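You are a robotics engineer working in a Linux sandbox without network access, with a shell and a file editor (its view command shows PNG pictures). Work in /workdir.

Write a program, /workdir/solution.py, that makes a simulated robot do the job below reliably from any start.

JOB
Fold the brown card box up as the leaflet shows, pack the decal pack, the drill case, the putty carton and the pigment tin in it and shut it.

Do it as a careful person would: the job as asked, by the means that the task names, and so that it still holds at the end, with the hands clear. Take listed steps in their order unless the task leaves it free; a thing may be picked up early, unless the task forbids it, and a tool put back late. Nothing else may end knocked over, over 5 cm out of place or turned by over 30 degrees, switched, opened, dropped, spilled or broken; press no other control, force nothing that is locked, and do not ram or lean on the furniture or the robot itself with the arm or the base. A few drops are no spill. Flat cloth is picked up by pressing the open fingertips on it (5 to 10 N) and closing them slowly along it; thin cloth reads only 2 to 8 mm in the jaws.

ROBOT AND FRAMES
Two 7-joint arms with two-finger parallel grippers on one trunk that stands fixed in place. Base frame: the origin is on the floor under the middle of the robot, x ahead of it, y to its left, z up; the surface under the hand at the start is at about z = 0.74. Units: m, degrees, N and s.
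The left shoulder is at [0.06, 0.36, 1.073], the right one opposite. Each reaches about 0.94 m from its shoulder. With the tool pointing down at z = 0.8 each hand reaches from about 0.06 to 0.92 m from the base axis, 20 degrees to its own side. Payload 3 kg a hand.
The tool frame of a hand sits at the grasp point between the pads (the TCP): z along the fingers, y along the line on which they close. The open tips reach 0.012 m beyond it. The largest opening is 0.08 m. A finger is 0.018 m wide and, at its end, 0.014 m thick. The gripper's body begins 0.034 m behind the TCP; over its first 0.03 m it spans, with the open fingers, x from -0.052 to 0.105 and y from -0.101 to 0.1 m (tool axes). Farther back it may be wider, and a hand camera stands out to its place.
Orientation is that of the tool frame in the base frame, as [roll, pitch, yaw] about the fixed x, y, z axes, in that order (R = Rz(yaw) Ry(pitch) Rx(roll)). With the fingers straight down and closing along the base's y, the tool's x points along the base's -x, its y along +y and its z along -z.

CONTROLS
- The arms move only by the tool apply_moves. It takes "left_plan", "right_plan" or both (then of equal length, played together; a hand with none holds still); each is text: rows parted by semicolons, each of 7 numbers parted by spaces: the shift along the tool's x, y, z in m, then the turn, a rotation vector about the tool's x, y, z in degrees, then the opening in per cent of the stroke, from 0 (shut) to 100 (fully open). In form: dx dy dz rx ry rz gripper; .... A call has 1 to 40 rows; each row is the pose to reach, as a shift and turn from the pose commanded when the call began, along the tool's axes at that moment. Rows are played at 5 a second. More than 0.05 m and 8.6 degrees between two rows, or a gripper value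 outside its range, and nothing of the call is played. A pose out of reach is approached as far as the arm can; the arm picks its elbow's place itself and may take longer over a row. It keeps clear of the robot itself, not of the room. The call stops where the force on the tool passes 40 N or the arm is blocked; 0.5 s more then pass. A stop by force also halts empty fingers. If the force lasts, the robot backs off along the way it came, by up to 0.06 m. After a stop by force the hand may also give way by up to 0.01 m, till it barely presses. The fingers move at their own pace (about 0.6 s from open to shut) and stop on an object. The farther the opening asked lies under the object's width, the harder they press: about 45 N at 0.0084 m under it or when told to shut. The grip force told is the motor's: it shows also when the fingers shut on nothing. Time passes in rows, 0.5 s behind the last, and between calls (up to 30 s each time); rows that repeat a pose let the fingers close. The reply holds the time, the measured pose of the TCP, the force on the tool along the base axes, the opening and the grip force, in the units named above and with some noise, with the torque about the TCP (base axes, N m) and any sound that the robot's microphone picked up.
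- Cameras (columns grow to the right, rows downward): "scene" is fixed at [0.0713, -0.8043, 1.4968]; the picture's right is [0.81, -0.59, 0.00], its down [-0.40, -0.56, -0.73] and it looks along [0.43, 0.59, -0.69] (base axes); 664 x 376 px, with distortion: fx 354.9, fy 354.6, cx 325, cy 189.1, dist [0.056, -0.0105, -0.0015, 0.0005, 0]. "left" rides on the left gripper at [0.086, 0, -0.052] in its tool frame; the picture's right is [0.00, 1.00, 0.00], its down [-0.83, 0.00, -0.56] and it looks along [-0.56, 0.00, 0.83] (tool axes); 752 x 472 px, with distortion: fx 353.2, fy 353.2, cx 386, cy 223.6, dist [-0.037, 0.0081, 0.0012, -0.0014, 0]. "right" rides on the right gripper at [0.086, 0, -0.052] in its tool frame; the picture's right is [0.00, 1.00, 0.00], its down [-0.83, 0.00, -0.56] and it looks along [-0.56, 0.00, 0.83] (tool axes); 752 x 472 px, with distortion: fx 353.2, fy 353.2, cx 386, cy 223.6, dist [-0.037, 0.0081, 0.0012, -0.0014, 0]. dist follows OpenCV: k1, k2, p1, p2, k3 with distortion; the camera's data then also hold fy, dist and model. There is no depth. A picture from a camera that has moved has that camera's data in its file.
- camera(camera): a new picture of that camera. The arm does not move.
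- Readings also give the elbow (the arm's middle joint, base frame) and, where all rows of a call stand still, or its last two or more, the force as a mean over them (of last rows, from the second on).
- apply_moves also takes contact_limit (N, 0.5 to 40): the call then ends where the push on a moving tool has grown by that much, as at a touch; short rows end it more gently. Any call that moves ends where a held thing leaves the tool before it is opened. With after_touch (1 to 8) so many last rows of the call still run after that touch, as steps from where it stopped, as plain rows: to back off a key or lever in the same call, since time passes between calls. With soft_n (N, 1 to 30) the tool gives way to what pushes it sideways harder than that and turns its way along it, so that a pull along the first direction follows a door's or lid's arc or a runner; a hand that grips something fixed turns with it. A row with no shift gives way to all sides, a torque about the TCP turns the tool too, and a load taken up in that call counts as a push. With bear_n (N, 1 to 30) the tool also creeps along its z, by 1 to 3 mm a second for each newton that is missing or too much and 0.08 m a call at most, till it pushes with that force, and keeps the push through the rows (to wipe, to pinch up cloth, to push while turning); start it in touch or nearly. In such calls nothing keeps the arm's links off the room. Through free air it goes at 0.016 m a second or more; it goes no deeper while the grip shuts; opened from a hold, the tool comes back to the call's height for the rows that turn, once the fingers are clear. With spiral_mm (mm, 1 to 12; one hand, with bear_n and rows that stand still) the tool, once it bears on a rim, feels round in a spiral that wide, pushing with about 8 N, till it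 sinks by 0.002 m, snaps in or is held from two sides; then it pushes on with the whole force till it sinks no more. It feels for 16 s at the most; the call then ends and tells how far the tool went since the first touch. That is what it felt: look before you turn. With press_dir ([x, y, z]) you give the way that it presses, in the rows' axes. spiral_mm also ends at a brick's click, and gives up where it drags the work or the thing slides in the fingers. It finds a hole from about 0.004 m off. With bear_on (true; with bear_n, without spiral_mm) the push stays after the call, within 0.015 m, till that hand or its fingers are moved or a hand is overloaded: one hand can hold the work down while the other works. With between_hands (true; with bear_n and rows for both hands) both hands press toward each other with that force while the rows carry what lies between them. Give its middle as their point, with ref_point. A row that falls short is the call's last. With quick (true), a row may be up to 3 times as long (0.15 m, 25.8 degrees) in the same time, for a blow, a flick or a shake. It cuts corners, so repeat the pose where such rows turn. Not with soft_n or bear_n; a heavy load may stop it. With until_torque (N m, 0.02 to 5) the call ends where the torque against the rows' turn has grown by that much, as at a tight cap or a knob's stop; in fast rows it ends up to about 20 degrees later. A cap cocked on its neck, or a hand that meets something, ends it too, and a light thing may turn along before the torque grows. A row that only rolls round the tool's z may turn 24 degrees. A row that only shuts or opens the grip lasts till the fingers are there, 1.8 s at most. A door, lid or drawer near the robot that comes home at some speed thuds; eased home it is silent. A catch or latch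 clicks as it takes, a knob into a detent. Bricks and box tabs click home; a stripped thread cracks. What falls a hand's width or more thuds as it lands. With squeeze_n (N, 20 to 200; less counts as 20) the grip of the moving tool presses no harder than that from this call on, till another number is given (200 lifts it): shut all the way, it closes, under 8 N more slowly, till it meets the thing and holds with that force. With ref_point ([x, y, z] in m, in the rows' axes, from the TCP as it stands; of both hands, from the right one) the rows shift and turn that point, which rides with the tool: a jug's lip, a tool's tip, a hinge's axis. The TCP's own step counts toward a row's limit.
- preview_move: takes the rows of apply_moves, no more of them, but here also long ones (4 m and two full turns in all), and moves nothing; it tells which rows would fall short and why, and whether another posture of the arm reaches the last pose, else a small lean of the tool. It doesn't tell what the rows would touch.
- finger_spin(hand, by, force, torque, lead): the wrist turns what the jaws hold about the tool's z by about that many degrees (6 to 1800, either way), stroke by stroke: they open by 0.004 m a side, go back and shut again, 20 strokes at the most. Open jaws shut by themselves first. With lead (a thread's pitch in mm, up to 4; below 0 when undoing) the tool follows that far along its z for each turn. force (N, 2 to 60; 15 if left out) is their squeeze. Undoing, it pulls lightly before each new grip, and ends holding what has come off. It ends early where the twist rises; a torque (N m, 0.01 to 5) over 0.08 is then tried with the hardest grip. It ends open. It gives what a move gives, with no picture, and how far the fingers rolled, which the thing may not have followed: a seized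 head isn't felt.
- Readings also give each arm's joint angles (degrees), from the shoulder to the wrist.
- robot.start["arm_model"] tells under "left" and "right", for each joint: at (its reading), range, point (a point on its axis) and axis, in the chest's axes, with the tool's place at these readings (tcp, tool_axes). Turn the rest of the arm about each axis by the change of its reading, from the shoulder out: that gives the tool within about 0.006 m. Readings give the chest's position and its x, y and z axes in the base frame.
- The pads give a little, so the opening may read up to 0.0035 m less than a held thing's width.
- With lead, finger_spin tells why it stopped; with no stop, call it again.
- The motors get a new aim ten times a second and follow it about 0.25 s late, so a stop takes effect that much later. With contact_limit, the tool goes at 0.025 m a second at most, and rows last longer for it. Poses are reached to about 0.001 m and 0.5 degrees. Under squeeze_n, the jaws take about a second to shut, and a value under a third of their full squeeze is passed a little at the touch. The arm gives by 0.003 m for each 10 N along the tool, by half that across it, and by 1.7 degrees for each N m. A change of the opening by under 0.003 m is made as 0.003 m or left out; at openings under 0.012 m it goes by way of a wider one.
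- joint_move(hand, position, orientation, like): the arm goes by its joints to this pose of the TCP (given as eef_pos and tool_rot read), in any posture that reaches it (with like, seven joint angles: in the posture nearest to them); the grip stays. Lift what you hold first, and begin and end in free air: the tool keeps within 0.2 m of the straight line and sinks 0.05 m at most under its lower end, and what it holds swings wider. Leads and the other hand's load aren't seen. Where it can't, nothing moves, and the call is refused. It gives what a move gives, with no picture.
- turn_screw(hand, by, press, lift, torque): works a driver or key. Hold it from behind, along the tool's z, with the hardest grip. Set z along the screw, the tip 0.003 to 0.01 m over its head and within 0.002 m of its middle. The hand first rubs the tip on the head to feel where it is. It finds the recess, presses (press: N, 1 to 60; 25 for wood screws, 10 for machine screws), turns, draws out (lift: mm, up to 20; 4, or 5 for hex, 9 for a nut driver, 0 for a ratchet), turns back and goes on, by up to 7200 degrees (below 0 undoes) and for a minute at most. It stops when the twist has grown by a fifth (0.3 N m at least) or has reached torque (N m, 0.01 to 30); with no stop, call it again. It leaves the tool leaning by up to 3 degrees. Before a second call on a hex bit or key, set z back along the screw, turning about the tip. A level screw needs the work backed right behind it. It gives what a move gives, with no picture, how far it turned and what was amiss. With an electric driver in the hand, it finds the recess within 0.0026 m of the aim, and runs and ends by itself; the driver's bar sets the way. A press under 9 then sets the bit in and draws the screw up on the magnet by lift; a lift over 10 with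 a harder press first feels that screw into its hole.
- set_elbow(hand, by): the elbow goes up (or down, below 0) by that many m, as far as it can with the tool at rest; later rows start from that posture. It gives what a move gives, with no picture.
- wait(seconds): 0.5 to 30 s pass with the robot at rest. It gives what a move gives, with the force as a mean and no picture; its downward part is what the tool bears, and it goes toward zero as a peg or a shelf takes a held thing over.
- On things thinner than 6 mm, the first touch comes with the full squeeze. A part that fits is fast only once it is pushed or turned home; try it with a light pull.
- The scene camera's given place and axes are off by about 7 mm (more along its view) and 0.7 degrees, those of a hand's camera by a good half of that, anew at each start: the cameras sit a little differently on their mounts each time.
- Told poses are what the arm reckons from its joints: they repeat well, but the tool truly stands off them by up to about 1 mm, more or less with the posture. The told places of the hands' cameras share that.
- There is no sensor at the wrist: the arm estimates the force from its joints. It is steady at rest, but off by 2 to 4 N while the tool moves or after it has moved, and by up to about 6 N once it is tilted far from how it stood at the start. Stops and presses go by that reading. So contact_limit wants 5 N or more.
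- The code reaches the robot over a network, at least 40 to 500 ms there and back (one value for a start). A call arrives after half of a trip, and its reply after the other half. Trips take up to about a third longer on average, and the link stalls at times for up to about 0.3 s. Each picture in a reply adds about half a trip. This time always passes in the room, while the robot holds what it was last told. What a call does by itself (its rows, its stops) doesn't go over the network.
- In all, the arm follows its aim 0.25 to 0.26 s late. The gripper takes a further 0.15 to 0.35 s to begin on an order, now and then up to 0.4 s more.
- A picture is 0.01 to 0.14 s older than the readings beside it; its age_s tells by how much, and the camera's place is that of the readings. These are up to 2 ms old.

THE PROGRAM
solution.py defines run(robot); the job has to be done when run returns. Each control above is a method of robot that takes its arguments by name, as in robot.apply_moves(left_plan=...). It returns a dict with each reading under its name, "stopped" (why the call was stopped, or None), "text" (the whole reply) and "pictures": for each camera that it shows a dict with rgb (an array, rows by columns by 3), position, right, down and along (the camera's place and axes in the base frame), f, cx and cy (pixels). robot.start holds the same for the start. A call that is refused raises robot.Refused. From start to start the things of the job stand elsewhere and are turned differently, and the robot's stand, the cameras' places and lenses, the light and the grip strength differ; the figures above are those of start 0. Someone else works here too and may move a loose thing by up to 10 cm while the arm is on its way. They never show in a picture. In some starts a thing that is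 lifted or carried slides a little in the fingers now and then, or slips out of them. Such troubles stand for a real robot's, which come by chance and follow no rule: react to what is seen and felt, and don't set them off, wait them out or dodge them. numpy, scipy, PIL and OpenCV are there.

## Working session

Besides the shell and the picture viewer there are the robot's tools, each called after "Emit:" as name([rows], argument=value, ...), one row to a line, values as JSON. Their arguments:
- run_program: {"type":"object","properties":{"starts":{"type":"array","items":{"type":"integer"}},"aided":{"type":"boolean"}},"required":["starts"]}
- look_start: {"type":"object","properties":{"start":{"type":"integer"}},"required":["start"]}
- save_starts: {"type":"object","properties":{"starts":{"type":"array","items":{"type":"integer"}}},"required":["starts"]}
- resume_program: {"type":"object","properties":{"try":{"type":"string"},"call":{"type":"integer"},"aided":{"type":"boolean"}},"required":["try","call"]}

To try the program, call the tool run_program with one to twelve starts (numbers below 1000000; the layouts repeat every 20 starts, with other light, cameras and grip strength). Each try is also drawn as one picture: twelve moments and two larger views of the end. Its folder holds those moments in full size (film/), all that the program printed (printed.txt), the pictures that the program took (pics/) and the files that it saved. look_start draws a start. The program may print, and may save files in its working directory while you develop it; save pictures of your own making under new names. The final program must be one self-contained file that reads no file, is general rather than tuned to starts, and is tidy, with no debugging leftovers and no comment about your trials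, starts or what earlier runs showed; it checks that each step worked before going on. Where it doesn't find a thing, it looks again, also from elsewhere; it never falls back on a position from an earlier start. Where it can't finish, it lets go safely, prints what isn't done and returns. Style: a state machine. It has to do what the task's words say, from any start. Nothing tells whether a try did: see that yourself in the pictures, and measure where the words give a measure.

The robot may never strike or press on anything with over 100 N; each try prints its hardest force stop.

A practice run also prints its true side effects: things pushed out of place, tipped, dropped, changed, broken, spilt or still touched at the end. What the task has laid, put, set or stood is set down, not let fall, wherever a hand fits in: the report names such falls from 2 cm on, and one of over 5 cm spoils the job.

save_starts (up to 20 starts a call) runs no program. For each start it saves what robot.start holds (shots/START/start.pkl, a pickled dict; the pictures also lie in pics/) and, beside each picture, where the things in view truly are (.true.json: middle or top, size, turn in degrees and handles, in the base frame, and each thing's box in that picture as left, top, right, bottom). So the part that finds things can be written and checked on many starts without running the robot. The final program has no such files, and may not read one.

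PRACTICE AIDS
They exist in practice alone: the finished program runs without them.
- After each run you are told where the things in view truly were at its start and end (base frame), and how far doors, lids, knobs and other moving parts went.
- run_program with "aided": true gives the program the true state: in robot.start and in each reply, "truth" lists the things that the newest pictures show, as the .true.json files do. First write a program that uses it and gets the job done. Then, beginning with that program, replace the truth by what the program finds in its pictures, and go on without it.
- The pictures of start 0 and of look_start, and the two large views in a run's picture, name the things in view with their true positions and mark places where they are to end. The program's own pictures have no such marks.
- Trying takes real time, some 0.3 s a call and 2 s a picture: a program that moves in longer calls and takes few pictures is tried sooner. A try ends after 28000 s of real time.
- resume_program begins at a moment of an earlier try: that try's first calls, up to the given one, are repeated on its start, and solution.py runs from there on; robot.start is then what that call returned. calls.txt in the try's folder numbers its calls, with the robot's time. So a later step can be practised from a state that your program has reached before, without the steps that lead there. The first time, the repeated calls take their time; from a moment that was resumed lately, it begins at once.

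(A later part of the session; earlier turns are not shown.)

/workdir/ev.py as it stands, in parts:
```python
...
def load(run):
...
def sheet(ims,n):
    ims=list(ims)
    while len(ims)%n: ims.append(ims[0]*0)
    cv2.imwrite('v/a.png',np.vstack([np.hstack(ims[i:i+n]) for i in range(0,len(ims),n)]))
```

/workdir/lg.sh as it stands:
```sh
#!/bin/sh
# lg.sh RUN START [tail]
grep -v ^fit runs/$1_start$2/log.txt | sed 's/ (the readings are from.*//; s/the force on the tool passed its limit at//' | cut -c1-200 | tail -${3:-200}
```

Emit:
run_program(starts=[81,87,91,92,90,93,94,96], aided=true)

```text
start 81: the program ran to its end; ended at 652 s after 263 calls; force stops 0; side effects: none; picture: runs/092_start81/film.png
truly, at the start (base frame, m): brown card box middle [0.464, -0.259, 0.741], turned -153.0 degrees; decal pack middle [0.507, 0.065, 0.756], turned -101.0 degrees; brown card box inside top [0.465, -0.261, 0.743], turned -153.0 degrees; drill case middle [0.439, 0.033, 0.756], turned -92.0 degrees; putty carton middle [0.574, 0.047, 0.757], turned -94.0 degrees; pigment tin middle [0.392, 0.105, 0.757], turned -97.0 degrees; brown card box front wall middle [0.42, -0.171, 0.741], turned to -0.0 degrees (shut 90.0, open 0.0); brown card box right side middle [0.358, -0.312, 0.741], turned to -0.0 degrees (shut 90.0, open 0.0); brown card box back wall middle [0.508, -0.347, 0.741], turned to -0.0 degrees (shut 90.0, open 0.0); brown card box wall top middle [0.406, -0.145, 0.741], turned to -0.0 degrees (shut 90.0, open 0.0); brown card box left side middle [0.57, -0.206, 0.741], turned to -0.0 degrees (shut 90.0, open 0.0); brown card box right front ear middle [0.315, -0.225, 0.741], turned to -0.0 degrees (shut 90.0, open 0.0);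 brown card box inner wall middle [0.393, -0.118, 0.741], turned to -0.0 degrees (shut 90.0, open 0.0); brown card box left front ear middle [0.526, -0.119, 0.741], turned to -0.0 degrees (shut 90.0, open 0.0); brown card box right back ear middle [0.402, -0.399, 0.741], turned to 0.0 degrees (shut 90.0, open 0.0); brown card box left back ear middle [0.613, -0.294, 0.741], turned to 0.0 degrees (shut 90.0, open 0.0)
truly, at the end (base frame, m): brown card box middle [0.458, -0.264, 0.741], turned -168.0 degrees; brown card box wall top middle [0.444, -0.197, 0.794], turned to 90.8 degrees (shut 90.0, open 0.0); brown card box lid middle [0.459, -0.271, 0.791], turned to 94.8 degrees (shut 90.0, open 0.0); brown card box inner wall middle [0.445, -0.2, 0.768], turned to 88.4 degrees (shut 90.0, open 0.0); brown card box front wall middle [0.443, -0.193, 0.768], turned to 89.5 degrees (shut 90.0, open 0.0); brown card box lid flap middle [0.446, -0.205, 0.766], turned to 84.9 degrees (shut 90.0, open 0.0); brown card box right front ear middle [0.383, -0.21, 0.768], turned to 89.6 degrees (shut 90.0, open 0.0); brown card box left lid wing middle [0.541, -0.251, 0.772], turned to 99.3 degrees (shut 90.0, open 0.0); brown card box right lid wing middle [0.377, -0.286, 0.772], turned to 99.6 degrees (shut 90.0, open 0.0); brown card box left side middle [0.548, -0.245, 0.768], turned to 89.7 degrees (shut 90.0, open 0.0); brown card box right side middle [0.368, -0.283, 0.768], turned to 89.7 degrees (shut 90.0, open 0.0); brown card box back wall middle [0.473, -0.335, 0.768], turned to 87.8 degrees (shut 90.0, open 0.0); supplies board middle [0.482, 0.058, 0.744], turned -97.0 degrees; box leaflet middle [0.791, -0.256, 0.873], turned -83.0 degrees
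truly, parts that move: brown card box front wall turns from 90 (shut) to 0 (open) degrees: -0 at the start, -0.2 to 90.8 on the way, 89.5 at the end; brown card box right side turns from 90 (shut) to 0 (open) degrees: -0 at the start, -0 to 153.7 on the way, 89.7 at the end; brown card box back wall turns from 90 (shut) to 0 (open) degrees: -0 at the start, -0.2 to 90.7 on the way, 87.8 at the end; brown card box wall top turns from 90 (shut) to 0 (open) degrees: -0 at the start, -0.6 to 90.9 on the way, 90.8 at the end; brown card box left side turns from 90 (shut) to 0 (open) degrees: -0 at the start, -0 to 148.8 on the way, 89.7 at the end; brown card box right front ear turns from 90 (shut) to 0 (open) degrees: -0 at the start, -47.1 to 162.6 on the way, 89.6 at the end; brown card box inner wall turns from 90 (shut) to 0 (open) degrees: -0 at the start, -0 to 103.2 on the way, 88.4 at the end; brown card box left front ear turns from 90 (shut) to 0 (open) degrees: -0 at the start, -28.8 to 163 on the way, 89.6 at the end
The box is folded, packed and shut.

start 87: the program ran to its end; ended at 652 s after 266 calls; force stops 0; side effects: none; picture: runs/092_start87/film.png
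truly, at the start (base frame, m): brown card box middle [0.478, -0.149, 0.741], turned -168.0 degrees; decal pack middle [0.415, 0.249, 0.756], turned 1.0 degrees; brown card box inside top [0.478, -0.15, 0.743], turned -168.0 degrees; drill case middle [0.461, 0.189, 0.756], turned 10.0 degrees; putty carton middle [0.419, 0.317, 0.757], turned 8.0 degrees; pigment tin middle [0.401, 0.128, 0.757], turned 5.0 degrees; supplies board middle [0.428, 0.226, 0.744], turned 5.0 degrees; brown card box back wall middle [0.498, -0.245, 0.741], turned to -0.0 degrees (shut 90.0, open 0.0); brown card box left side middle [0.593, -0.124, 0.741], turned to -0.0 degrees (shut 90.0, open 0.0); brown card box left back ear middle [0.613, -0.219, 0.741], turned to 0.0 degrees (shut 90.0, open 0.0); brown card box front wall middle [0.457, -0.052, 0.741], turned to -0.0 degrees (shut 90.0, open 0.0); brown card box right side middle [0.362, -0.173, 0.741], turned to -0.0 degrees (shut 90.0, open 0.0); brown card box left front ear middle [0.572, -0.028, 0.741], turned to -0.0 degrees (shut 90.0, open 0.0); brown card box lid middle [0.518, -0.336, 0.741], turned to 0.0 degrees (shut 90.0, open 0.0); brown card box wall top middle [0.451, -0.023, 0.741], turned to -0.0 degrees (shut 90.0, open 0.0); brown card box right back ear middle [0.383, -0.269, 0.741], turned to 0.0 degrees (shut 90.0, open 0.0)
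truly, at the end (base frame, m): brown card box middle [0.482, -0.231, 0.741], turned -168.0 degrees; brown card box wall top middle [0.468, -0.164, 0.794], turned to 91.1 degrees (shut 90.0, open 0.0); brown card box lid middle [0.484, -0.238, 0.791], turned to 94.9 degrees (shut 90.0, open 0.0); brown card box inner wall middle [0.469, -0.168, 0.768], turned to 88.3 degrees (shut 90.0, open 0.0); brown card box front wall middle [0.468, -0.161, 0.768], turned to 89.5 degrees (shut 90.0, open 0.0); brown card box lid flap middle [0.47, -0.172, 0.766], turned to 84.7 degrees (shut 90.0, open 0.0); brown card box right front ear middle [0.407, -0.177, 0.768], turned to 89.6 degrees (shut 90.0, open 0.0); brown card box left lid wing middle [0.565, -0.219, 0.772], turned to 99.2 degrees (shut 90.0, open 0.0); brown card box right lid wing middle [0.401, -0.253, 0.772], turned to 99.4 degrees (shut 90.0, open 0.0); brown card box left side middle [0.572, -0.213, 0.768], turned to 89.7 degrees (shut 90.0, open 0.0); brown card box right side middle [0.392, -0.249, 0.768], turned to 89.8 degrees (shut 90.0, open 0.0); brown card box back wall middle [0.497, -0.302, 0.768], turned to 87.8 degrees (shut 90.0, open 0.0); brown card box right back ear middle [0.435, -0.311, 0.768], turned to 89.5 degrees (shut 90.0, open 0.0); box leaflet middle [0.784, -0.058, 0.873], turned -95.0 degrees; supplies board middle [0.428, 0.226, 0.744], turned 5.0 degrees
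truly, parts that move: brown card box back wall turns from 90 (shut) to 0 (open) degrees: -0 at the start, -0.6 to 90.6 on the way, 87.8 at the end; brown card box left side turns from 90 (shut) to 0 (open) degrees: -0 at the start, -0 to 149.2 on the way, 89.7 at the end; brown card box left back ear turns from 90 (shut) to 0 (open) degrees: 0 at the start, -30.7 to 163.7 on the way, 89.5 at the end; brown card box front wall turns from 90 (shut) to 0 (open) degrees: -0 at the start, -0.3 to 90.6 on the way, 89.5 at the end; brown card box right side turns from 90 (shut) to 0 (open) degrees: -0 at the start, -0.1 to 153.5 on the way, 89.8 at the end; brown card box left front ear turns from 90 (shut) to 0 (open) degrees: -0 at the start, -30.3 to 162.2 on the way, 89.6 at the end; brown card box lid turns from 90 (shut) to 0 (open) degrees: 0 at the start, -0.9 to 94.9 on the way, 94.9 at the end; brown card box wall top turns from 90 (shut) to 0 (open) degrees: -0 at the start, -0.7 to 95.1 on the way, 91.1 at the end
fold: the inner wall is not in the fingers
The box is folded, packed and shut.

start 91: the program ran to its end; ended at 572 s after 251 calls; force stops 1, the hardest at 41 N; side effects: none; picture: runs/092_start91/film.png
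truly, at the start (base frame, m): brown card box middle [0.358, -0.06, 0.741], turned -176.0 degrees; decal pack middle [0.447, 0.24, 0.756], turned 70.0 degrees; brown card box inside top [0.359, -0.061, 0.743], turned -176.0 degrees; drill case middle [0.52, 0.26, 0.756], turned 79.0 degrees; putty carton middle [0.385, 0.269, 0.757], turned 77.0 degrees; pigment tin middle [0.554, 0.183, 0.757], turned 74.0 degrees; supplies board middle [0.473, 0.243, 0.744], turned 74.0 degrees; box leaflet middle [0.778, -0.102, 0.873], turned -95.0 degrees; brown card box inner wall middle [0.348, 0.098, 0.741], turned to -0.0 degrees (shut 90.0, open 0.0); brown card box left back ear middle [0.483, -0.149, 0.741], turned to 0.0 degrees (shut 90.0, open 0.0); brown card box wall top middle [0.35, 0.068, 0.741], turned to -0.0 degrees (shut 90.0, open 0.0); brown card box left side middle [0.476, -0.052, 0.741], turned to -0.0 degrees (shut 90.0, open 0.0); brown card box left front ear middle [0.47, 0.045, 0.741], turned to -0.0 degrees (shut 90.0, open 0.0); brown card box left lid wing middle [0.478, -0.247, 0.741], turned to 0.0 degrees (shut 90.0, open 0.0); brown card box front wall middle [0.352, 0.038, 0.741], turned to -0.0 degrees (shut 90.0, open 0.0); folded blue t-shirt middle [0.687, 0.491, 0.771], turned -89.0 degrees
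truly, at the end (base frame, m): brown card box middle [0.533, -0.173, 0.741], turned -174.0 degrees; brown card box wall top middle [0.526, -0.104, 0.795], turned to 87.1 degrees (shut 90.0, open 0.0); brown card box lid middle [0.534, -0.179, 0.792], turned to 94.3 degrees (shut 90.0, open 0.0); brown card box inner wall middle [0.526, -0.108, 0.769], turned to 92.1 degrees (shut 90.0, open 0.0); brown card box front wall middle [0.525, -0.101, 0.768], turned to 89.5 degrees (shut 90.0, open 0.0); brown card box lid flap middle [0.526, -0.113, 0.767], turned to 85.4 degrees (shut 90.0, open 0.0); brown card box right front ear middle [0.464, -0.112, 0.768], turned to 89.6 degrees (shut 90.0, open 0.0); brown card box left lid wing middle [0.617, -0.168, 0.772], turned to 98.7 degrees (shut 90.0, open 0.0); brown card box right lid wing middle [0.45, -0.186, 0.772], turned to 98.8 degrees (shut 90.0, open 0.0); brown card box left side middle [0.624, -0.162, 0.768], turned to 89.7 degrees (shut 90.0, open 0.0); brown card box right side middle [0.442, -0.183, 0.768], turned to 89.6 degrees (shut 90.0, open 0.0); brown card box back wall middle [0.541, -0.245, 0.768], turned to 88.1 degrees (shut 90.0, open 0.0); box leaflet middle [0.778, -0.102, 0.873], turned -95.0 degrees; supplies board middle [0.473, 0.243, 0.744], turned 74.0 degrees
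truly, parts that move: brown card box inner wall turns from 90 (shut) to 0 (open) degrees: -0 at the start, -0 to 104.4 on the way, 92.1 at the end; brown card box left back ear turns from 90 (shut) to 0 (open) degrees: 0 at the start, -29.2 to 167.3 on the way, 90.6 at the end; brown card box wall top turns from 90 (shut) to 0 (open) degrees: -0 at the start, -0.6 to 87.1 on the way, 87.1 at the end; brown card box left side turns from 90 (shut) to 0 (open) degrees: -0 at the start, -0 to 148.9 on the way, 89.7 at the end; brown card box left front ear turns from 90 (shut) to 0 (open) degrees: -0 at the start, -28.9 to 164.6 on the way, 89.6 at the end; brown card box left lid wing turns from 90 (shut) to 0 (open) degrees: 0 at the start, 0 to 172 on the way, 98.7 at the end; brown card box front wall turns from 90 (shut) to 0 (open) degrees: -0 at the start, -0.4 to 90.8 on the way, 89.5 at the end; brown card box back wall turns from 90 (shut) to 0 (open) degrees: -0 at the start, -0.5 to 90.7 on the way, 88.1 at the end
hold: a move ended early (stopped in row 6 (left hand): the force on the tool passed its limit at 41 N (the readings are from after the stop))
The box is folded, packed and shut.

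start 92: the program ran to its end; ended at 571 s after 253 calls; force stops 0; side effects: none; picture: runs/092_start92/film.png
truly, at the start (base frame, m): brown card box middle [0.593, -0.223, 0.741], turned 163.0 degrees; decal pack middle [0.582, 0.203, 0.756], turned -7.0 degrees; brown card box inside top [0.593, -0.224, 0.743], turned 163.0 degrees; drill case middle [0.619, 0.137, 0.756], turned 2.0 degrees; putty carton middle [0.596, 0.27, 0.757], turned 0.0 degrees; pigment tin middle [0.551, 0.085, 0.757], turned -3.0 degrees; brown card box right side middle [0.48, -0.189, 0.741], turned to -0.0 degrees (shut 90.0, open 0.0); brown card box right front ear middle [0.509, -0.095, 0.741], turned to -0.0 degrees (shut 90.0, open 0.0); supplies board middle [0.591, 0.179, 0.744], turned -3.0 degrees; brown card box right back ear middle [0.452, -0.282, 0.741], turned to 0.0 degrees (shut 90.0, open 0.0); brown card box front wall middle [0.622, -0.129, 0.741], turned to -0.0 degrees (shut 90.0, open 0.0); brown card box wall top middle [0.631, -0.1, 0.741], turned to -0.0 degrees (shut 90.0, open 0.0); folded blue t-shirt middle [0.837, 0.39, 0.771], turned -89.0 degrees; brown card box back wall middle [0.565, -0.317, 0.741], turned to -0.0 degrees (shut 90.0, open 0.0); brown card box inner wall middle [0.639, -0.072, 0.741], turned to -0.0 degrees (shut 90.0, open 0.0); folded blue t-shirt middle [0.847, 0.394, 0.75], turned -91.0 degrees
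truly, at the end (base frame, m): brown card box middle [0.534, -0.203, 0.741], turned -178.0 degrees; brown card box wall top middle [0.532, -0.134, 0.795], turned to 88.3 degrees (shut 90.0, open 0.0); brown card box lid middle [0.534, -0.21, 0.792], turned to 94.7 degrees (shut 90.0, open 0.0); brown card box inner wall middle [0.532, -0.138, 0.769], turned to 90.9 degrees (shut 90.0, open 0.0); brown card box front wall middle [0.532, -0.131, 0.768], turned to 89.5 degrees (shut 90.0, open 0.0); brown card box lid flap middle [0.532, -0.143, 0.767], turned to 85.0 degrees (shut 90.0, open 0.0); brown card box right front ear middle [0.47, -0.136, 0.768], turned to 89.6 degrees (shut 90.0, open 0.0); brown card box left lid wing middle [0.618, -0.205, 0.772], turned to 98.9 degrees (shut 90.0, open 0.0); brown card box right lid wing middle [0.45, -0.21, 0.772], turned to 98.9 degrees (shut 90.0, open 0.0); brown card box left side middle [0.626, -0.2, 0.768], turned to 89.7 degrees (shut 90.0, open 0.0); brown card box right side middle [0.442, -0.206, 0.768], turned to 89.7 degrees (shut 90.0, open 0.0); brown card box back wall middle [0.536, -0.275, 0.768], turned to 87.8 degrees (shut 90.0, open 0.0); brown card box right back ear middle [0.474, -0.273, 0.768], turned to 89.6 degrees (shut 90.0, open 0.0); box leaflet middle [0.879, -0.109, 0.873], turned -73.0 degrees; supplies board middle [0.591, 0.179, 0.744], turned -3.0 degrees
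truly, parts that move: brown card box right side turns from 90 (shut) to 0 (open) degrees: -0 at the start, -0 to 151.3 on the way, 89.7 at the end; brown card box right front ear turns from 90 (shut) to 0 (open) degrees: -0 at the start, -38.3 to 164 on the way, 89.6 at the end; brown card box right back ear turns from 90 (shut) to 0 (open) degrees: 0 at the start, -38.7 to 163.5 on the way, 89.6 at the end; brown card box front wall turns from 90 (shut) to 0 (open) degrees: -0 at the start, -0.1 to 90.7 on the way, 89.5 at the end; brown card box wall top turns from 90 (shut) to 0 (open) degrees: -0 at the start, -0.7 to 91.1 on the way, 88.3 at the end; brown card box back wall turns from 90 (shut) to 0 (open) degrees: -0 at the start, -0.5 to 90.6 on the way, 87.8 at the end; brown card box inner wall turns from 90 (shut) to 0 (open) degrees: -0 at the start, -0 to 108.7 on the way, 90.9 at the end; brown card box right lid wing turns from 90 (shut) to 0 (open) degrees: 0 at the start, 0 to 172 on the way, 98.9 at the end
fold: the edge has slipped off the pad
The box is folded, packed and shut.

start 90: the program crashed; ended at 508 s after 206 calls; force stops 0; side effects: none; picture: runs/092_start90/film.png
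truly, at the start (base frame, m): brown card box middle [0.436, -0.178, 0.741], turned -178.0 degrees; decal pack middle [0.627, 0.169, 0.756], turned -97.0 degrees; brown card box inside top [0.436, -0.18, 0.743], turned -178.0 degrees; drill case middle [0.561, 0.133, 0.756], turned -88.0 degrees; putty carton middle [0.694, 0.156, 0.757], turned -90.0 degrees; pigment tin middle [0.509, 0.2, 0.757], turned -93.0 degrees; brown card box left back ear middle [0.556, -0.273, 0.741], turned to 0.0 degrees (shut 90.0, open 0.0); brown card box left side middle [0.554, -0.175, 0.741], turned to -0.0 degrees (shut 90.0, open 0.0); brown card box left lid wing middle [0.548, -0.37, 0.741], turned to 0.0 degrees (shut 90.0, open 0.0); brown card box back wall middle [0.438, -0.277, 0.741], turned to -0.0 degrees (shut 90.0, open 0.0); box leaflet middle [0.872, -0.152, 0.873], turned -97.0 degrees; brown card box left front ear middle [0.551, -0.078, 0.741], turned to -0.0 degrees (shut 90.0, open 0.0); brown card box lid middle [0.441, -0.37, 0.741], turned to 0.0 degrees (shut 90.0, open 0.0); supplies board middle [0.603, 0.161, 0.744], turned -93.0 degrees; folded blue t-shirt middle [0.737, 0.391, 0.771], turned -89.0 degrees; brown card box front wall middle [0.433, -0.08, 0.741], turned to -0.0 degrees (shut 90.0, open 0.0)
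truly, at the end (base frame, m): brown card box middle [0.544, -0.18, 0.741], turned -177.0 degrees; decal pack middle [0.584, -0.166, 0.751], turned 4.0 degrees; brown card box inside top [0.544, -0.182, 0.743], turned -177.0 degrees; drill case middle [0.504, -0.169, 0.751], turned 3.0 degrees; putty carton middle [0.694, 0.156, 0.757], turned -90.0 degrees; pigment tin middle [0.514, -0.003, 0.759], turned -62.0 degrees; brown card box lid flap middle [0.556, -0.393, 0.884], turned to 51.0 degrees (shut 90.0, open 0.0); supplies board middle [0.603, 0.161, 0.744], turned -93.0 degrees; brown card box lid middle [0.553, -0.343, 0.819], turned to 0.1 degrees (shut 90.0, open 0.0); brown card box left lid wing middle [0.636, -0.328, 0.836], turned to 99.6 degrees (shut 90.0, open 0.0); brown card box right lid wing middle [0.469, -0.337, 0.836], turned to 99.7 degrees (shut 90.0, open 0.0); brown card box back wall middle [0.549, -0.272, 0.759], turned to 40.1 degrees (shut 90.0, open 0.0); folded blue t-shirt middle [0.737, 0.391, 0.771], turned -89.0 degrees; brown card box right back ear middle [0.485, -0.25, 0.768], turned to 93.5 degrees (shut 90.0, open 0.0); brown card box left back ear middle [0.61, -0.243, 0.768], turned to 93.9 degrees (shut 90.0, open 0.0); brown card box wall top middle [0.54, -0.112, 0.794], turned to 91.1 degrees (shut 90.0, open 0.0)
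truly, parts that move: brown card box left back ear turns from 90 (shut) to 0 (open) degrees: 0 at the start, -30 to 162.6 on the way, 93.9 at the end; brown card box left side turns from 90 (shut) to 0 (open) degrees: -0 at the start, -0 to 149 on the way, 89.3 at the end; brown card box left lid wing turns from 90 (shut) to 0 (open) degrees: 0 at the start, 0 to 172 on the way, 99.6 at the end; brown card box back wall turns from 90 (shut) to 0 (open) degrees: -0 at the start, -0.4 to 90.6 on the way, 40.1 at the end; brown card box left front ear turns from 90 (shut) to 0 (open) degrees: -0 at the start, -29.6 to 166.7 on the way, 89.6 at the end; brown card box lid turns from 90 (shut) to 0 (open) degrees: 0 at the start, -1.1 to 13.2 on the way, 0.1 at the end; brown card box front wall turns from 90 (shut) to 0 (open) degrees: -0 at the start, -0.1 to 90.9 on the way, 89.5 at the end; brown card box inner wall turns from 90 (shut) to 0 (open) degrees: 0 at the start, 0 to 102.5 on the way, 88.2 at the end
put: a move ended early (stopped in row 3 (left hand): the held thing left the tool)
put: a move ended early (stopped in row 9 (left hand): the held thing left the tool)
Traceback (most recent call last):
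  File "solution.py", line 1806, in run
    try: d.run()
         ~~~~~^^
  File "solution.py", line 1365, in run
    state = getattr(self, state)()
  File "solution.py", line 1772, in wrapped
    try: return getattr(Job, name)(s)
                ~~~~~~~~~~~~~~~~~~^^^
  File "solution.py", line 1606, in pick
    thing = self.seek(name)
  File "solution.py", line 1455, in seek
    over = Frame(self.eyes.store.x, self.eyes.store.y, lookout)
  File "solution.py", line 59, in __init__
    self.axes = turn((0, 0, yaw))
                ~~~~^^^^^^^^^^^^^
  File "solution.py", line 35, in turn
    return Rotation.from_rotvec(np.asarray(vector, float), degrees=True).as_matrix()
                                ~~~~~~~~~~^^^^^^^^^^^^^^^
ValueError: setting an array element with a sequence. The requested array has an inhomogeneous shape after 1 dimensions. The detected shape was (3,) + inhomogeneous part.

start 93: the program ran to its end; ended at 598 s after 259 calls; force stops 0; side effects: none; picture: runs/092_start93/film.png
truly, at the start (base frame, m): brown card box middle [0.528, -0.108, 0.741], turned -176.0 degrees; decal pack middle [0.511, 0.215, 0.756], turned -90.0 degrees; brown card box inside top [0.528, -0.11, 0.743], turned -176.0 degrees; drill case middle [0.451, 0.171, 0.756], turned -81.0 degrees; putty carton middle [0.58, 0.21, 0.757], turned -83.0 degrees; pigment tin middle [0.391, 0.232, 0.757], turned -86.0 degrees; brown card box left side middle [0.646, -0.099, 0.741], turned to -0.0 degrees (shut 90.0, open 0.0); box leaflet middle [0.838, -0.03, 0.873], turned -86.0 degrees; brown card box left back ear middle [0.653, -0.196, 0.741], turned to 0.0 degrees (shut 90.0, open 0.0); brown card box left front ear middle [0.638, -0.001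, 0.741], turned to -0.0 degrees (shut 90.0, open 0.0); brown card box back wall middle [0.536, -0.206, 0.741], turned to -0.0 degrees (shut 90.0, open 0.0); brown card box left lid wing middle [0.65, -0.293, 0.741], turned to 0.0 degrees (shut 90.0, open 0.0); brown card box front wall middle [0.52, -0.01, 0.741], turned to -0.0 degrees (shut 90.0, open 0.0); brown card box lid middle [0.543, -0.299, 0.741], turned to 0.0 degrees (shut 90.0, open 0.0); brown card box wall top middle [0.518, 0.02, 0.741], turned to -0.0 degrees (shut 90.0, open 0.0); brown card box inner wall middle [0.516, 0.049, 0.741], turned to -0.0 degrees (shut 90.0, open 0.0)
truly, at the end (base frame, m): brown card box middle [0.551, -0.123, 0.741], turned -177.0 degrees; brown card box wall top middle [0.547, -0.054, 0.794], turned to 90.6 degrees (shut 90.0, open 0.0); brown card box lid middle [0.551, -0.129, 0.791], turned to 94.3 degrees (shut 90.0, open 0.0); brown card box inner wall middle [0.547, -0.058, 0.768], turned to 88.7 degrees (shut 90.0, open 0.0); brown card box front wall middle [0.547, -0.051, 0.768], turned to 89.5 degrees (shut 90.0, open 0.0); brown card box lid flap middle [0.547, -0.062, 0.766], turned to 85.5 degrees (shut 90.0, open 0.0); brown card box right front ear middle [0.485, -0.058, 0.768], turned to 89.6 degrees (shut 90.0, open 0.0); brown card box right lid wing middle [0.467, -0.132, 0.771], turned to 99.2 degrees (shut 90.0, open 0.0); brown card box left lid wing middle [0.635, -0.122, 0.771], turned to 99.2 degrees (shut 90.0, open 0.0); brown card box right side middle [0.459, -0.128, 0.768], turned to 89.7 degrees (shut 90.0, open 0.0); brown card box left side middle [0.642, -0.117, 0.768], turned to 89.7 degrees (shut 90.0, open 0.0); brown card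 box back wall middle [0.555, -0.195, 0.768], turned to 88.5 degrees (shut 90.0, open 0.0); brown card box right back ear middle [0.492, -0.195, 0.768], turned to 89.5 degrees (shut 90.0, open 0.0); box leaflet middle [0.838, -0.03, 0.873], turned -86.0 degrees; supplies board middle [0.488, 0.204, 0.744], turned -86.0 degrees
truly, parts that move: brown card box left side turns from 90 (shut) to 0 (open) degrees: -0 at the start, -0 to 148.7 on the way, 89.7 at the end; brown card box left back ear turns from 90 (shut) to 0 (open) degrees: 0 at the start, -28.6 to 162.8 on the way, 89.5 at the end; brown card box left front ear turns from 90 (shut) to 0 (open) degrees: -0 at the start, -28.2 to 163 on the way, 89.6 at the end; brown card box back wall turns from 90 (shut) to 0 (open) degrees: -0 at the start, -0.2 to 90.6 on the way, 88.5 at the end; brown card box left lid wing turns from 90 (shut) to 0 (open) degrees: 0 at the start, 0 to 172 on the way, 99.2 at the end; brown card box front wall turns from 90 (shut) to 0 (open) degrees: -0 at the start, -0.2 to 91.1 on the way, 89.5 at the end; brown card box lid turns from 90 (shut) to 0 (open) degrees: 0 at the start, -1.1 to 94.3 on the way, 94.3 at the end; brown card box wall top turns from 90 (shut) to 0 (open) degrees: -0 at the start, -0.7 to 90.7 on the way, 90.6 at the end
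put: a move ended early (stopped in row 3 (left hand): the held thing left the tool)
pick: nothing of the right width is in the fingers
The box is folded, packed and shut.

start 94: the program ran to its end; ended at 560 s after 254 calls; force stops 0; side effects: none; picture: runs/092_start94/film.png
truly, at the start (base frame, m): brown card box middle [0.549, -0.284, 0.741], turned -169.0 degrees; decal pack middle [0.499, 0.182, 0.756], turned 14.0 degrees; brown card box inside top [0.549, -0.285, 0.743], turned -169.0 degrees; drill case middle [0.557, 0.134, 0.756], turned 23.0 degrees; putty carton middle [0.487, 0.25, 0.757], turned 21.0 degrees; pigment tin middle [0.513, 0.061, 0.757], turned 18.0 degrees; supplies board middle [0.516, 0.162, 0.744], turned 18.0 degrees; folded blue t-shirt middle [0.787, 0.341, 0.771], turned -89.0 degrees; brown card box right side middle [0.433, -0.306, 0.741], turned to -0.0 degrees (shut 90.0, open 0.0); brown card box back wall middle [0.568, -0.38, 0.741], turned to -0.0 degrees (shut 90.0, open 0.0); brown card box right back ear middle [0.452, -0.402, 0.741], turned to 0.0 degrees (shut 90.0, open 0.0); brown card box front wall middle [0.53, -0.187, 0.741], turned to -0.0 degrees (shut 90.0, open 0.0); folded blue t-shirt middle [0.797, 0.345, 0.75], turned -91.0 degrees; brown card box right front ear middle [0.415, -0.21, 0.741], turned to -0.0 degrees (shut 90.0, open 0.0); brown card box wall top middle [0.525, -0.158, 0.741], turned to -0.0 degrees (shut 90.0, open 0.0); brown card box left side middle [0.665, -0.261, 0.741], turned to -0.0 degrees (shut 90.0, open 0.0)
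truly, at the end (base frame, m): brown card box middle [0.494, -0.174, 0.741], turned -179.0 degrees; brown card box wall top middle [0.494, -0.106, 0.794], turned to 90.6 degrees (shut 90.0, open 0.0); brown card box lid middle [0.495, -0.181, 0.791], turned to 94.6 degrees (shut 90.0, open 0.0); brown card box inner wall middle [0.494, -0.109, 0.768], turned to 88.7 degrees (shut 90.0, open 0.0); brown card box front wall middle [0.494, -0.102, 0.768], turned to 89.5 degrees (shut 90.0, open 0.0); brown card box lid flap middle [0.494, -0.114, 0.766], turned to 85.2 degrees (shut 90.0, open 0.0); brown card box right front ear middle [0.431, -0.106, 0.768], turned to 89.6 degrees (shut 90.0, open 0.0); brown card box left lid wing middle [0.578, -0.178, 0.772], turned to 99.0 degrees (shut 90.0, open 0.0); brown card box right lid wing middle [0.411, -0.18, 0.772], turned to 99.1 degrees (shut 90.0, open 0.0); brown card box left side middle [0.586, -0.173, 0.768], turned to 89.7 degrees (shut 90.0, open 0.0); brown card box right side middle [0.403, -0.175, 0.768], turned to 89.7 degrees (shut 90.0, open 0.0); brown card box back wall middle [0.495, -0.247, 0.768], turned to 88.1 degrees (shut 90.0, open 0.0); supplies board middle [0.516, 0.162, 0.744], turned 18.0 degrees; box leaflet middle [0.84, -0.247, 0.873], turned -97.0 degrees
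truly, parts that move: brown card box right side turns from 90 (shut) to 0 (open) degrees: -0 at the start, -0 to 153.5 on the way, 89.7 at the end; brown card box back wall turns from 90 (shut) to 0 (open) degrees: -0 at the start, -0.6 to 90.6 on the way, 88.1 at the end; brown card box right back ear turns from 90 (shut) to 0 (open) degrees: 0 at the start, -46.6 to 165.9 on the way, 89.5 at the end; brown card box front wall turns from 90 (shut) to 0 (open) degrees: -0 at the start, -0.1 to 91.2 on the way, 89.5 at the end; brown card box right front ear turns from 90 (shut) to 0 (open) degrees: -0 at the start, -46.3 to 162.6 on the way, 89.6 at the end; brown card box wall top turns from 90 (shut) to 0 (open) degrees: -0 at the start, -0.6 to 90.7 on the way, 90.6 at the end; brown card box left side turns from 90 (shut) to 0 (open) degrees: -0 at the start, -0 to 148.6 on the way, 89.7 at the end; brown card box inner wall turns from 90 (shut) to 0 (open) degrees: -0 at the start, -0 to 103.4 on the way, 88.7 at the end
The box is folded, packed and shut.

start 96: the program ran to its end; ended at 553 s after 249 calls; force stops 0; side effects: none; picture: runs/092_start96/film.png
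truly, at the start (base frame, m): brown card box middle [0.445, -0.175, 0.741], turned 152.0 degrees; decal pack middle [0.483, 0.186, 0.756], turned 77.0 degrees; brown card box inside top [0.444, -0.176, 0.743], turned 152.0 degrees; drill case middle [0.553, 0.216, 0.756], turned 86.0 degrees; putty carton middle [0.418, 0.207, 0.757], turned 84.0 degrees; pigment tin middle [0.597, 0.143, 0.757], turned 81.0 degrees; folded blue t-shirt middle [0.687, 0.441, 0.771], turned -89.0 degrees; folded blue t-shirt middle [0.697, 0.445, 0.75], turned -91.0 degrees; brown card box left front ear middle [0.595, -0.145, 0.741], turned to -0.0 degrees (shut 90.0, open 0.0); brown card box left side middle [0.549, -0.231, 0.741], turned to -0.0 degrees (shut 90.0, open 0.0); brown card box front wall middle [0.491, -0.088, 0.741], turned to -0.0 degrees (shut 90.0, open 0.0); supplies board middle [0.509, 0.192, 0.744], turned 81.0 degrees; brown card box wall top middle [0.505, -0.062, 0.741], turned to -0.0 degrees (shut 90.0, open 0.0); brown card box inner wall middle [0.519, -0.036, 0.741], turned to -0.0 degrees (shut 90.0, open 0.0); box leaflet middle [0.799, -0.088, 0.873], turned -86.0 degrees; brown card box left back ear middle [0.503, -0.316, 0.741], turned to 0.0 degrees (shut 90.0, open 0.0)
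truly, at the end (base frame, m): brown card box middle [0.544, -0.175, 0.741], turned -177.0 degrees; brown card box wall top middle [0.54, -0.106, 0.794], turned to 90.9 degrees (shut 90.0, open 0.0); brown card box lid middle [0.545, -0.181, 0.791], turned to 94.3 degrees (shut 90.0, open 0.0); brown card box inner wall middle [0.541, -0.11, 0.768], turned to 88.6 degrees (shut 90.0, open 0.0); brown card box front wall middle [0.54, -0.103, 0.768], turned to 89.5 degrees (shut 90.0, open 0.0); brown card box lid flap middle [0.541, -0.114, 0.766], turned to 85.3 degrees (shut 90.0, open 0.0); brown card box right front ear middle [0.478, -0.11, 0.768], turned to 89.6 degrees (shut 90.0, open 0.0); brown card box left lid wing middle [0.628, -0.174, 0.772], turned to 98.8 degrees (shut 90.0, open 0.0); brown card box right lid wing middle [0.461, -0.184, 0.772], turned to 99.0 degrees (shut 90.0, open 0.0); brown card box left side middle [0.636, -0.17, 0.768], turned to 89.7 degrees (shut 90.0, open 0.0); brown card box right side middle [0.453, -0.18, 0.768], turned to 89.6 degrees (shut 90.0, open 0.0); brown card box back wall middle [0.548, -0.247, 0.768], turned to 88.4 degrees (shut 90.0, open 0.0); box leaflet middle [0.799, -0.088, 0.873], turned -86.0 degrees; supplies board middle [0.509, 0.192, 0.744], turned 81.0 degrees
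truly, parts that move: brown card box left front ear turns from 90 (shut) to 0 (open) degrees: -0 at the start, -33.2 to 164.4 on the way, 89.6 at the end; brown card box left side turns from 90 (shut) to 0 (open) degrees: -0 at the start, -0 to 150 on the way, 89.7 at the end; brown card box front wall turns from 90 (shut) to 0 (open) degrees: -0 at the start, -0.4 to 90.9 on the way, 89.5 at the end; brown card box wall top turns from 90 (shut) to 0 (open) degrees: -0 at the start, -0.7 to 90.9 on the way, 90.9 at the end; brown card box inner wall turns from 90 (shut) to 0 (open) degrees: -0 at the start, -0 to 103.7 on the way, 88.6 at the end; brown card box left back ear turns from 90 (shut) to 0 (open) degrees: 0 at the start, -33.6 to 164.2 on the way, 90.2 at the end; brown card box back wall turns from 90 (shut) to 0 (open) degrees: -0 at the start, -0.9 to 90.6 on the way, 88.4 at the end; brown card box left lid wing turns from 90 (shut) to 0 (open) degrees: 0 at the start, 0 to 172 on the way, 98.8 at the end
The box is folded, packed and shut.
```

```bash
cd /workdir; ./lg.sh 092 90 900 | sed -n '/== pick/,$p' | cut -c1-170
```

```text
== pick [('decal pack', 0)] [ 544 -179  183]
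  sight  dec[-0  0]-0 z8/8 dri[ 0 -1]-1 z8/8 pig[0 0]0 z8/8 put[0 1]0 z8/8
#173 451s taken l[-102 -343 16] g38 F[1 0 -1] B=40
#176 457s put seen l[-42 -10 130] g38 F[1 1 -1] | box [-2.7 1.9 -0.2] 
   >> 177 ['stopped in row 3 (left hand): the held thing left the tool; the commanded pose is now the measured one']
!! a move ended early (stopped in row 3 (left hand): the held thing left the tool)
#177 459s trouble l[-40 -11 64] g29 F[1 1 -1] | box [0.3 0.7 -0. ] 
== back_off [('decal pack', 0)] [ 544 -179  183]
#181 465s find_box seen l[0 -60 190] g80 F[1 0 -1]
  sight  dec[ 1 -0]1 z3/3
== pick [('drill case', 0)] [ 544 -179  183]
  sight  dri[-0  1]0 z8/8 pig[2 1]0 z8/8 put[-1  1]-0 z8/8
#186 474s taken l[-34 -311 17] g35 F[2 1 -1]
#189 478s put seen l[41 -11 131] g35 F[1 1 0] | box [-0.6 2.1 0.1] 
#191 483s set l[41 -13 12] g35 F[0 -1 -1] | box [0.5 0.6 0.1] 
#194 489s put seen l[-1 -60 190] g80 F[1 1 -1]
  sight  dec[ 1 -1]1 z3/3 dri[0 0]-1 z3/3
== pick [('pigment tin', 0)] [ 544 -179  183]
  sight  pig[-2  1]0 z8/8
#199 498s taken l[14 -383 18] g37 F[1 1 -1]
   >> 201 ['heard: thud', 'stopped in row 9 (left hand): the held thing left the tool; the commanded pose is now the measured one']
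!! a move ended early (stopped in row 9 (left hand): the held thing left the tool)
#201 502s trouble l[30 -114 119] g0 F[2 0 0]
== back_off [('pigment tin', 0)] [ 544 -179  183]
#204 504s find_box seen l[0 -59 190] g80 F[0 1 -2]
== pick [('pigment tin', 0)] [ 544 -179  182]
  sight []
```

```bash
cd /workdir && ./lg.sh 092 87 900 | sed -n "/== fold \[('front wall/,/== fold \[('wing/p" | cut -c1-150; echo; ./lg.sh 092 92 900 | sed -n "/== fold \[('front wall/,/== fold \[('inner/p" | cut -c1-150; echo; ./lg.sh 092 91 900 | grep -B3 -A3 '!!' | cut -c1-150
```

```text
== fold [('front wall', 0)] [ 483 -239  191]
#120 296s lag 0.1 table 1.1 l[0 -151 3] g80 F[1 -2 8]
#122 301s lifted l[-1 -121 46] g80 F[-2 -9 2] r[0 199 5] g80 F[-2 5 20] F=2 T=28 I=19 | box [-0.1 2.8 0.1] 
#123 302s off l[0 -148 45] g80 F[-1 0 0] F=0 T=8 I=3
#124 306s pushed l[0 -91 58] g80 F[0 -4 2] F=7 T=59 I=18
#125 310s gripped l[-1 -129 28] g9 F[-1 1 1] T=39 I=9 B=4 | box [-0.3 2.8 -0. ] 4
!! the inner wall is not in the fingers
#125 310s trouble | box [-0.3 2.8 -0. ] 4
== back_off [('front wall', 0)] [ 483 -239  191]
#132 324s find_box seen l[-2 -71 190] g80 F[-1 -1 1] r[-1 189 170] g80 F[1 1 0] F=-0 T=27 I=6 B=-0 | box [-0.2 0.2 0.1] 
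!! not made ('front wall', 0) 0 {'F': 0, 'T': 29, 'I': 5, 'S-': 87, 'S+': 89}
#136 340s hold seen l[0 -70 191] g80 F[-2 -1 0] r[0 197 5] g80 F[-1 1 17]
== fold [('front wall', 0)] [ 482 -239  191]
#138 348s pushed l[0 -88 58] g80 F[-1 -5 2] F=10 T=62 I=15
#139 352s gripped l[-1 -129 28] g3 F[0 -2 1] F=4 T=66 I=10 | box [-0.4 1.4 -0.1] 
#141 356s swung l[0 -60 80] g3 F[0 -4 1] F=90 T=21 I=1
#143 363s rolled l[-1 -5 48] g51 F[-2 -3 7] S+=90 S-=90 T=95 I=17
#146 368s fold seen l[1 -70 190] g80 F[1 -2 0] F=51 T=52 I=7
== fold [('inner wall', 0)] [ 482 -240  191]
#147 379s over l[0 -55 45] g52 F[0 -2 3] ef-=92 F=90 T=94 I=14
#148 384s shut l[1 -67 22] g16 F[2 -1 8] r[0 194 5] g80 F[0 -3 18] ef+=90 ef-=90 T=77 I=91 | box [0.6 -2.7 0.1] 
#149 387s shut l[0 -70 17] g10 F[0 -2 1] T=69 I=109
#151 392s more l[-1 -70 15] g9 F[-2 -3 11] T=72
#152 393s more
#153 394s more l[0 -70 14] g9 F[-3 -1 17]
#154 395s more T=77 I=103
   >> 155 ['heard: click, click']
#155 396s more l[-1 -71 13] g9 F[-3 2 21] T=80 I=100
#158 403s fold seen l[-2 -68 190] g80 F[1 -1 0] | box [-0.5 -0.7 -0. ] 
  misread T 61/80
#159 411s tray l[0 -69 36] g9 F[-2 0 1]
#161 413s grip seen r[2 250 160] g80 F[0 1 -1]
== fold [('wing', 1)] [ 482 -238  191]

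== fold [('front wall', 0)] [ 533 -206  183]
#105 246s lag 0.3 table 0.4 l[0 -151 2] g80 F[1 0 8]
#107 251s lifted l[0 -117 45] g80 F[0 1 1] r[0 199 5] g80 F[-2 6 18] T=3 | box [-0.8 3.3 -0. ] 
#108 252s off l[0 -148 44] g80 F[0 2 0]
!! the edge has slipped off the pad
#108 252s trouble
== back_off [('front wall', 0)] [ 533 -206  183]
#114 262s find_box seen l[0 -71 190] g80 F[1 -1 0] r[-2 189 170] g80 F[0 0 2] | box [-0.1 0.8 0.2] 
!! not made ('front wall', 0) 0 {'F': -2, 'T': 6, 'I': 4, 'S-': 86, 'S+': 86}
#118 274s hold seen r[-1 196 5] g80 F[-3 -1 19]
== fold [('front wall', 0)] [ 533 -208  182]
#120 280s lag 0.6 table 0.5 l[-1 -150 2] g80 F[4 -2 8]
#122 284s lifted l[-2 -120 45] g80 F[1 -7 2] r[0 199 5] g80 F[-2 5 18] F=4 T=29 I=18 | box [-0.1 3.3 0.1] 
#123 285s off l[0 -147 44] g80 F[1 3 0] F=0 T=11 I=4
#124 289s pushed l[-1 -89 58] g80 F[-1 -3 1] F=8 T=60 I=17
#125 292s gripped l[0 -127 29] g3 F[0 6 -1] T=55
#127 297s swung l[-1 -60 81] g3 F[0 -4 2] F=88 T=21 I=1 B=3 | box [-0.5 3.4 0. ] 3
#129 303s rolled l[-1 -5 49] g50 F[0 -4 10] S-=89 F=91 T=91 I=18 B=-0
#132 308s fold seen l[0 -72 190] g80 F[1 0 0] F=51 T=48 I=7 | box [0.2 -0.6 0.3] 
  misread I 2/7
== fold [('inner wall', 0)] [ 533 -211  182]

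untwist right [-15 -10  44 148   0  42 -65] [ 29  -7   0 148 -10  43 -57]
#19 47s find_box seen l[-2 -188 170] g80 F[1 1 -1] r[-73 121 189] g80 F[-2 -1 2] | box [1.2 1.7 -0.2] 
   >> 21 ['stopped in row 6 (left hand):  41 N
!! a move ended early (stopped in row 6 (left hand):  41 N
#21 55s trouble l[1 -141 6] g80 F[2 0 6]
== back_off [('side wall', -1)] [357 -56 183]
#26 61s find_box seen l[-1 -191 170] g80 F[2 1 3] r[-40 70 190] g80 F[-1 0 0]
```

```bash
cd /workdir && cat src/e_item.py; ./lg.sh 092 93 900 | sed -n '/== pick/,/== shut/p' | grep -B4 -A14 -m1 '>>' | cut -c1-150
```

```text
# The things to pack: length, width and height; where each goes in the box and how it is turned there;
# how far along from its middle it is gripped; and how much a pixel's redness and warmth look like its colour.
Item = namedtuple("Item", "size slot grip colour")
ITEMS = {"decal pack": Item((66, 40, 16), (-40, -11, 0), 0, lambda red, warm: np.minimum(warm / 2 - red - 0.1, warm)),
         "drill case": Item((58, 36, 17), (42, -13, 0), 0, lambda red, warm: np.minimum(-warm - 0.08, 0.08 - red)),
         "pigment tin": Item((39, 39, 18), (39, 36, 90), 0, lambda red, warm: np.minimum(red - 0.3, red - warm - 0.15)),
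         "putty carton": Item((82, 26, 18), (-26, 42, 0), 12, lambda red, warm: np.minimum(red + warm / 2 - 0.66, warm - 0.45))}
Thing = namedtuple("Thing", "frame solid")
Load = namedtuple("Load", "grip height along")
BOARD, FLOOR = 8, 3     # the heights of the board that the things lie on and of the box's floor


class Solid:
    """The shape of a thing to pack that lies on a support of a given height."""

    radius = 45

    def __init__(self, name, support):
        self.name, self.support = name, support
        self.length, self.width, self.height = ITEMS[name].size
        self.round = self.length == self.width
        corners = [(cos(a), sin(a)) for a in range(0, 361, 30)] if self.round else [(1, 1), (-1, 1), (-1, -1), (1, -1), (1, 1)]
        self.middles, self.alongs = pieces_of([np.array(corners) * (self.length / 2, self.width / 2)], support, 13)

    def lines(self, eye):
        """Its outline as seen from eye: along the foot of the sides that face it, and along the top of the others."""
        behind = (np.cross(self.alongs, UP) * (eye - self.middles)).sum(1, keepdims=True) < 0
        return self.middles + behind * self.height * UP, self.alongs, np.zeros(len(behind), bool)

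    def image(self, view):
        return np.clip(ITEMS[self.name].colour(view.redness, view.warmth) / 0.25, -0.5, 0.5)

    @staticmethod
    def evidence(match, _):
        """Its colour ends at its outline."""
        return 10 * gaussian_filter1d(match, 4, order=1)

    def clearance(self, points):
        """How far points of its frame lie beside it."""
        if self.round:
            return np.linalg.norm(points[..., :2], axis=-1) - self.width / 2
        return (np.abs(points[..., :2]) - (self.length / 2, self.width / 2)).max(-1)


def colour_spots(view, name):
    """The frames of the patches in a picture that have a thing's colour and about its size."""
    (length, width, height), colour = ITEMS[name].size, ITEMS[name].colour
    grid = grid_of(np.arange(150, 950, 2.5), np.arange(-650, 620, 2.5))
    match, shown = view.plan(colour(view.redness, view.warmth), grid, BOARD + height - 3)
    mask = cv2.morphologyEx(np.uint8(shown & (match > 0)), cv2.MORPH_CLOSE, np.ones((7, 7)))
    frames = []
    for outline in cv2.findContours(mask, cv2.RETR_EXTERNAL, cv2.CHAIN_APPROX_SIMPLE)[0]:
        (x, y), sides, angle = cv2.minAreaRect(np.float32(grid[outline[:, 0, 1], outline[:, 0, 0]]))
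        if 0.25 < sides[0] * sides[1] / (length * width) < 3 and max(sides) < length + 45:
            frames.append(Frame(x, y, angle + 90 * (sides[0] < sides[1])))
    return frames


def fit_solid(view, frame, solid):
    """The frame near this one at which a thing's edges show best, and their mean evidence."""
    for reach, swing in ((12, 20), (5, 8), (2, 2.5)):
        frame, total, _ = vote([view], frame, solid, reach, 0 if solid.round else swing)
    return frame, total / len(solid.middles)


def in_box(box, frame):
    return all(np.abs(box.from_base(frame.origin)[:2]) < (85, 65))


def support_under(view, frame, solid, box):
    """The height of what a thing lies on: the box's floor, the grey board or the bare table."""
    if in_box(box, frame):
        return FLOOR
    warmth, shown = view.read(view.warmth, view.pixels(frame.to_base(solid.middles + 16 * np.cross(solid.alongs, UP))[None]))
    return BOARD if (shown & (warmth < 0.22)).mean() > 0.3 else 0


def room_for(points, others):
    """How far these points keep from the other things."""
    return min([other.solid.clearance(other.frame.from_base(points)).min() for other in others] + [20])


def body_room(frame, solid, others, box):
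    """How far a thing at this frame keeps from the others and, in the box, from where the wings and the flap go in."""
    points = frame.to_base(np.vstack([solid.middles + k * solid.alongs for k in (-6.5, 6.5)] + [solid.middles / 2]))
    x, y, _ = box.from_base(points).T
    return min(room_for(points, others), *((79 - np.abs(x).max(), y.min() + 53, 62 - y.max()) if in_box(box, frame) else (20,)))


def finger_room(grip, gap, others, box):
    """How far the fingers, open by gap, keep from the other things and from the walls of the box."""
    tips = grip.to_base([(x, side * (gap / 2 + y), 0) for side in (-1, 1) for x in (-9, 0, 9) for y in (0, 7, 14)])
    x, y, _ = box.from_base(grip.to_base([(x, side * (gap / 2 + 27), 0) for side in (-1, 1) for x in (-10, 10)])).T
    walls = 91 - np.abs(x).max(), y.min() + 64, (np.where(np.abs(x) > 29, 65, 90) - y).min()
    return min(room_for(tips, others), *(walls if in_box(box, grip) else (20,)))


def handy(frame):
    """The frame, turned by half a turn where that suits the left wrist better."""
    return Frame(frame.x, frame.y, 45 + (frame.yaw - 45) % 180)


def best_grip(thing, others, box):
    """The grip across a thing's width that has most room: that room, the grip, its offset along the thing and the slack."""
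    solid, wish = thing.solid, ITEMS[thing.solid.name].grip
    frame, choices = handy(thing.frame), []
    for change, slack in product((0, -1, 1, -2, 2, -3, 3), (12, 7)):
        along = 0 if solid.round else wish + 5 * change
        grip = Frame(frame.x, frame.y, 135 + 25 * change) if solid.round else frame.beside(along, 0)
        room = finger_room(grip, solid.width + slack, others, box)
        choices.append((min(room, 2.5) + slack / 4 - 0.3 * abs(change), room, grip, along, slack))
    return max(choices, key=lambda choice: choice[0])[1:]


def free_spot(thing, others, box, table):
    """The nearest frame on the same support at which the fingers get round a thing both ways, or None."""
    solid = thing.solid
    for x, y in sorted(product(range(-80, 81, 8), repeat=2), key=np.linalg.norm):
        frame = thing.frame.beside(x, y)
        bare = table.clearance(frame.to_base(solid.middles * 0.6))
        if ((bare.max() < 0 if solid.support == BOARD else bare.min() > 20) and body_room(frame, solid, others, box) > 4
                and finger_room(frame, solid.width + 12, others, box) > 5
                and finger_room(frame.beside(0, 0, 90), solid.length + 10, others, box) > 2):
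            return frame
    return None


def free_slot(name, along, others, box):
    """The frame in the box, as near to a thing's own slot as may be, where it and the fingers have room."""
    def cost(x, y, yaw):
        frame = box.beside(x, y, -yaw)
        fingers = finger_room(frame.beside(along, 0), solid.width + 7, others, box)
        tight = max(2.5 - body_room(frame, solid, others, box), 0) + max(1 - fingers, 0)
        return tight ** 2 + np.hypot(x - slot[0], y - slot[1]) / 4 + (yaw != slot[2])

    solid, slot = Solid(name, FLOOR), ITEMS[name].slot
    places = [(slot[0] + x, slot[1] + y, slot[2]) for x, y in product(range(-6, 7), repeat=2)]
    x, y, yaw = min(places + list(product(range(-64, 65, 4), range(-40, 49, 4), (0, 90))), key=lambda place: cost(*place))
    return box.beside(x, y, -yaw)
  sight  dec[-0  0]-1 z3/3 dri[0 0]-1 z3/3
== pick [('pigment tin', 0)] [ 549 -128  183]
  sight  pig[-0  1]0 z8/8
#194 479s taken l[137 -370 18] g37 F[-1 -1 1]
   >> 196 ['stopped in row 3 (left hand): the held thing left the tool; the commanded pose is now the measured one']
!! a move ended early (stopped in row 3 (left hand): the held thing left the tool)
#196 483s trouble l[114 -273 107] g12 F[-1 0 1]
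== back_off [('pigment tin', 0)] [ 549 -128  183]
#200 488s find_box seen l[0 -60 189] g80 F[1 -2 2]
== pick [('pigment tin', 0)] [ 549 -128  183]
  sight  pig[-1  0]0 z8/8
  sight  pig[-1  0]0 z8/8 put[-0  1]-0 z8/8
#207 499s taken l[124 -325 18] g0 F[-1 -1 2]
!! nothing of the right width is in the fingers
#207 499s trouble
== back_off [('pigment tin', 0)] [ 549 -128  183]
#212 507s find_box seen l[1 -60 190] g80 F[0 -1 1] r[-2 353 126] g80 F[0 1 0]
== pick [('pigment tin', 0)] [ 549 -128  183]
  sight  pig[-0  1]0 z8/8 put[-0  2]-1 z8/8
```

```bash
cd /workdir && cat > t37.py <<'EOF'
from ev import *
vs=load(sys.argv[1]); idx=list(map(int,sys.argv[2:]))
sheet([cv2.resize(np.uint8(vs[i].rgb[...,::-1]),None,fx=.9,fy=.9) for i in idx],2)
print([(vs[i].i,vs[i].tag) for i in idx])
EOF
python3 t37.py 092_start90 -5 -4 -3 -1
```

```text
[(42, "194 put [('drill case', 0)]"), (43, "196 pick [('pigment tin', 0)]"), (44, "203 find_box [('pigment tin', 0)]"), (46, "206 pick [('pigment tin', 0)]")]
```

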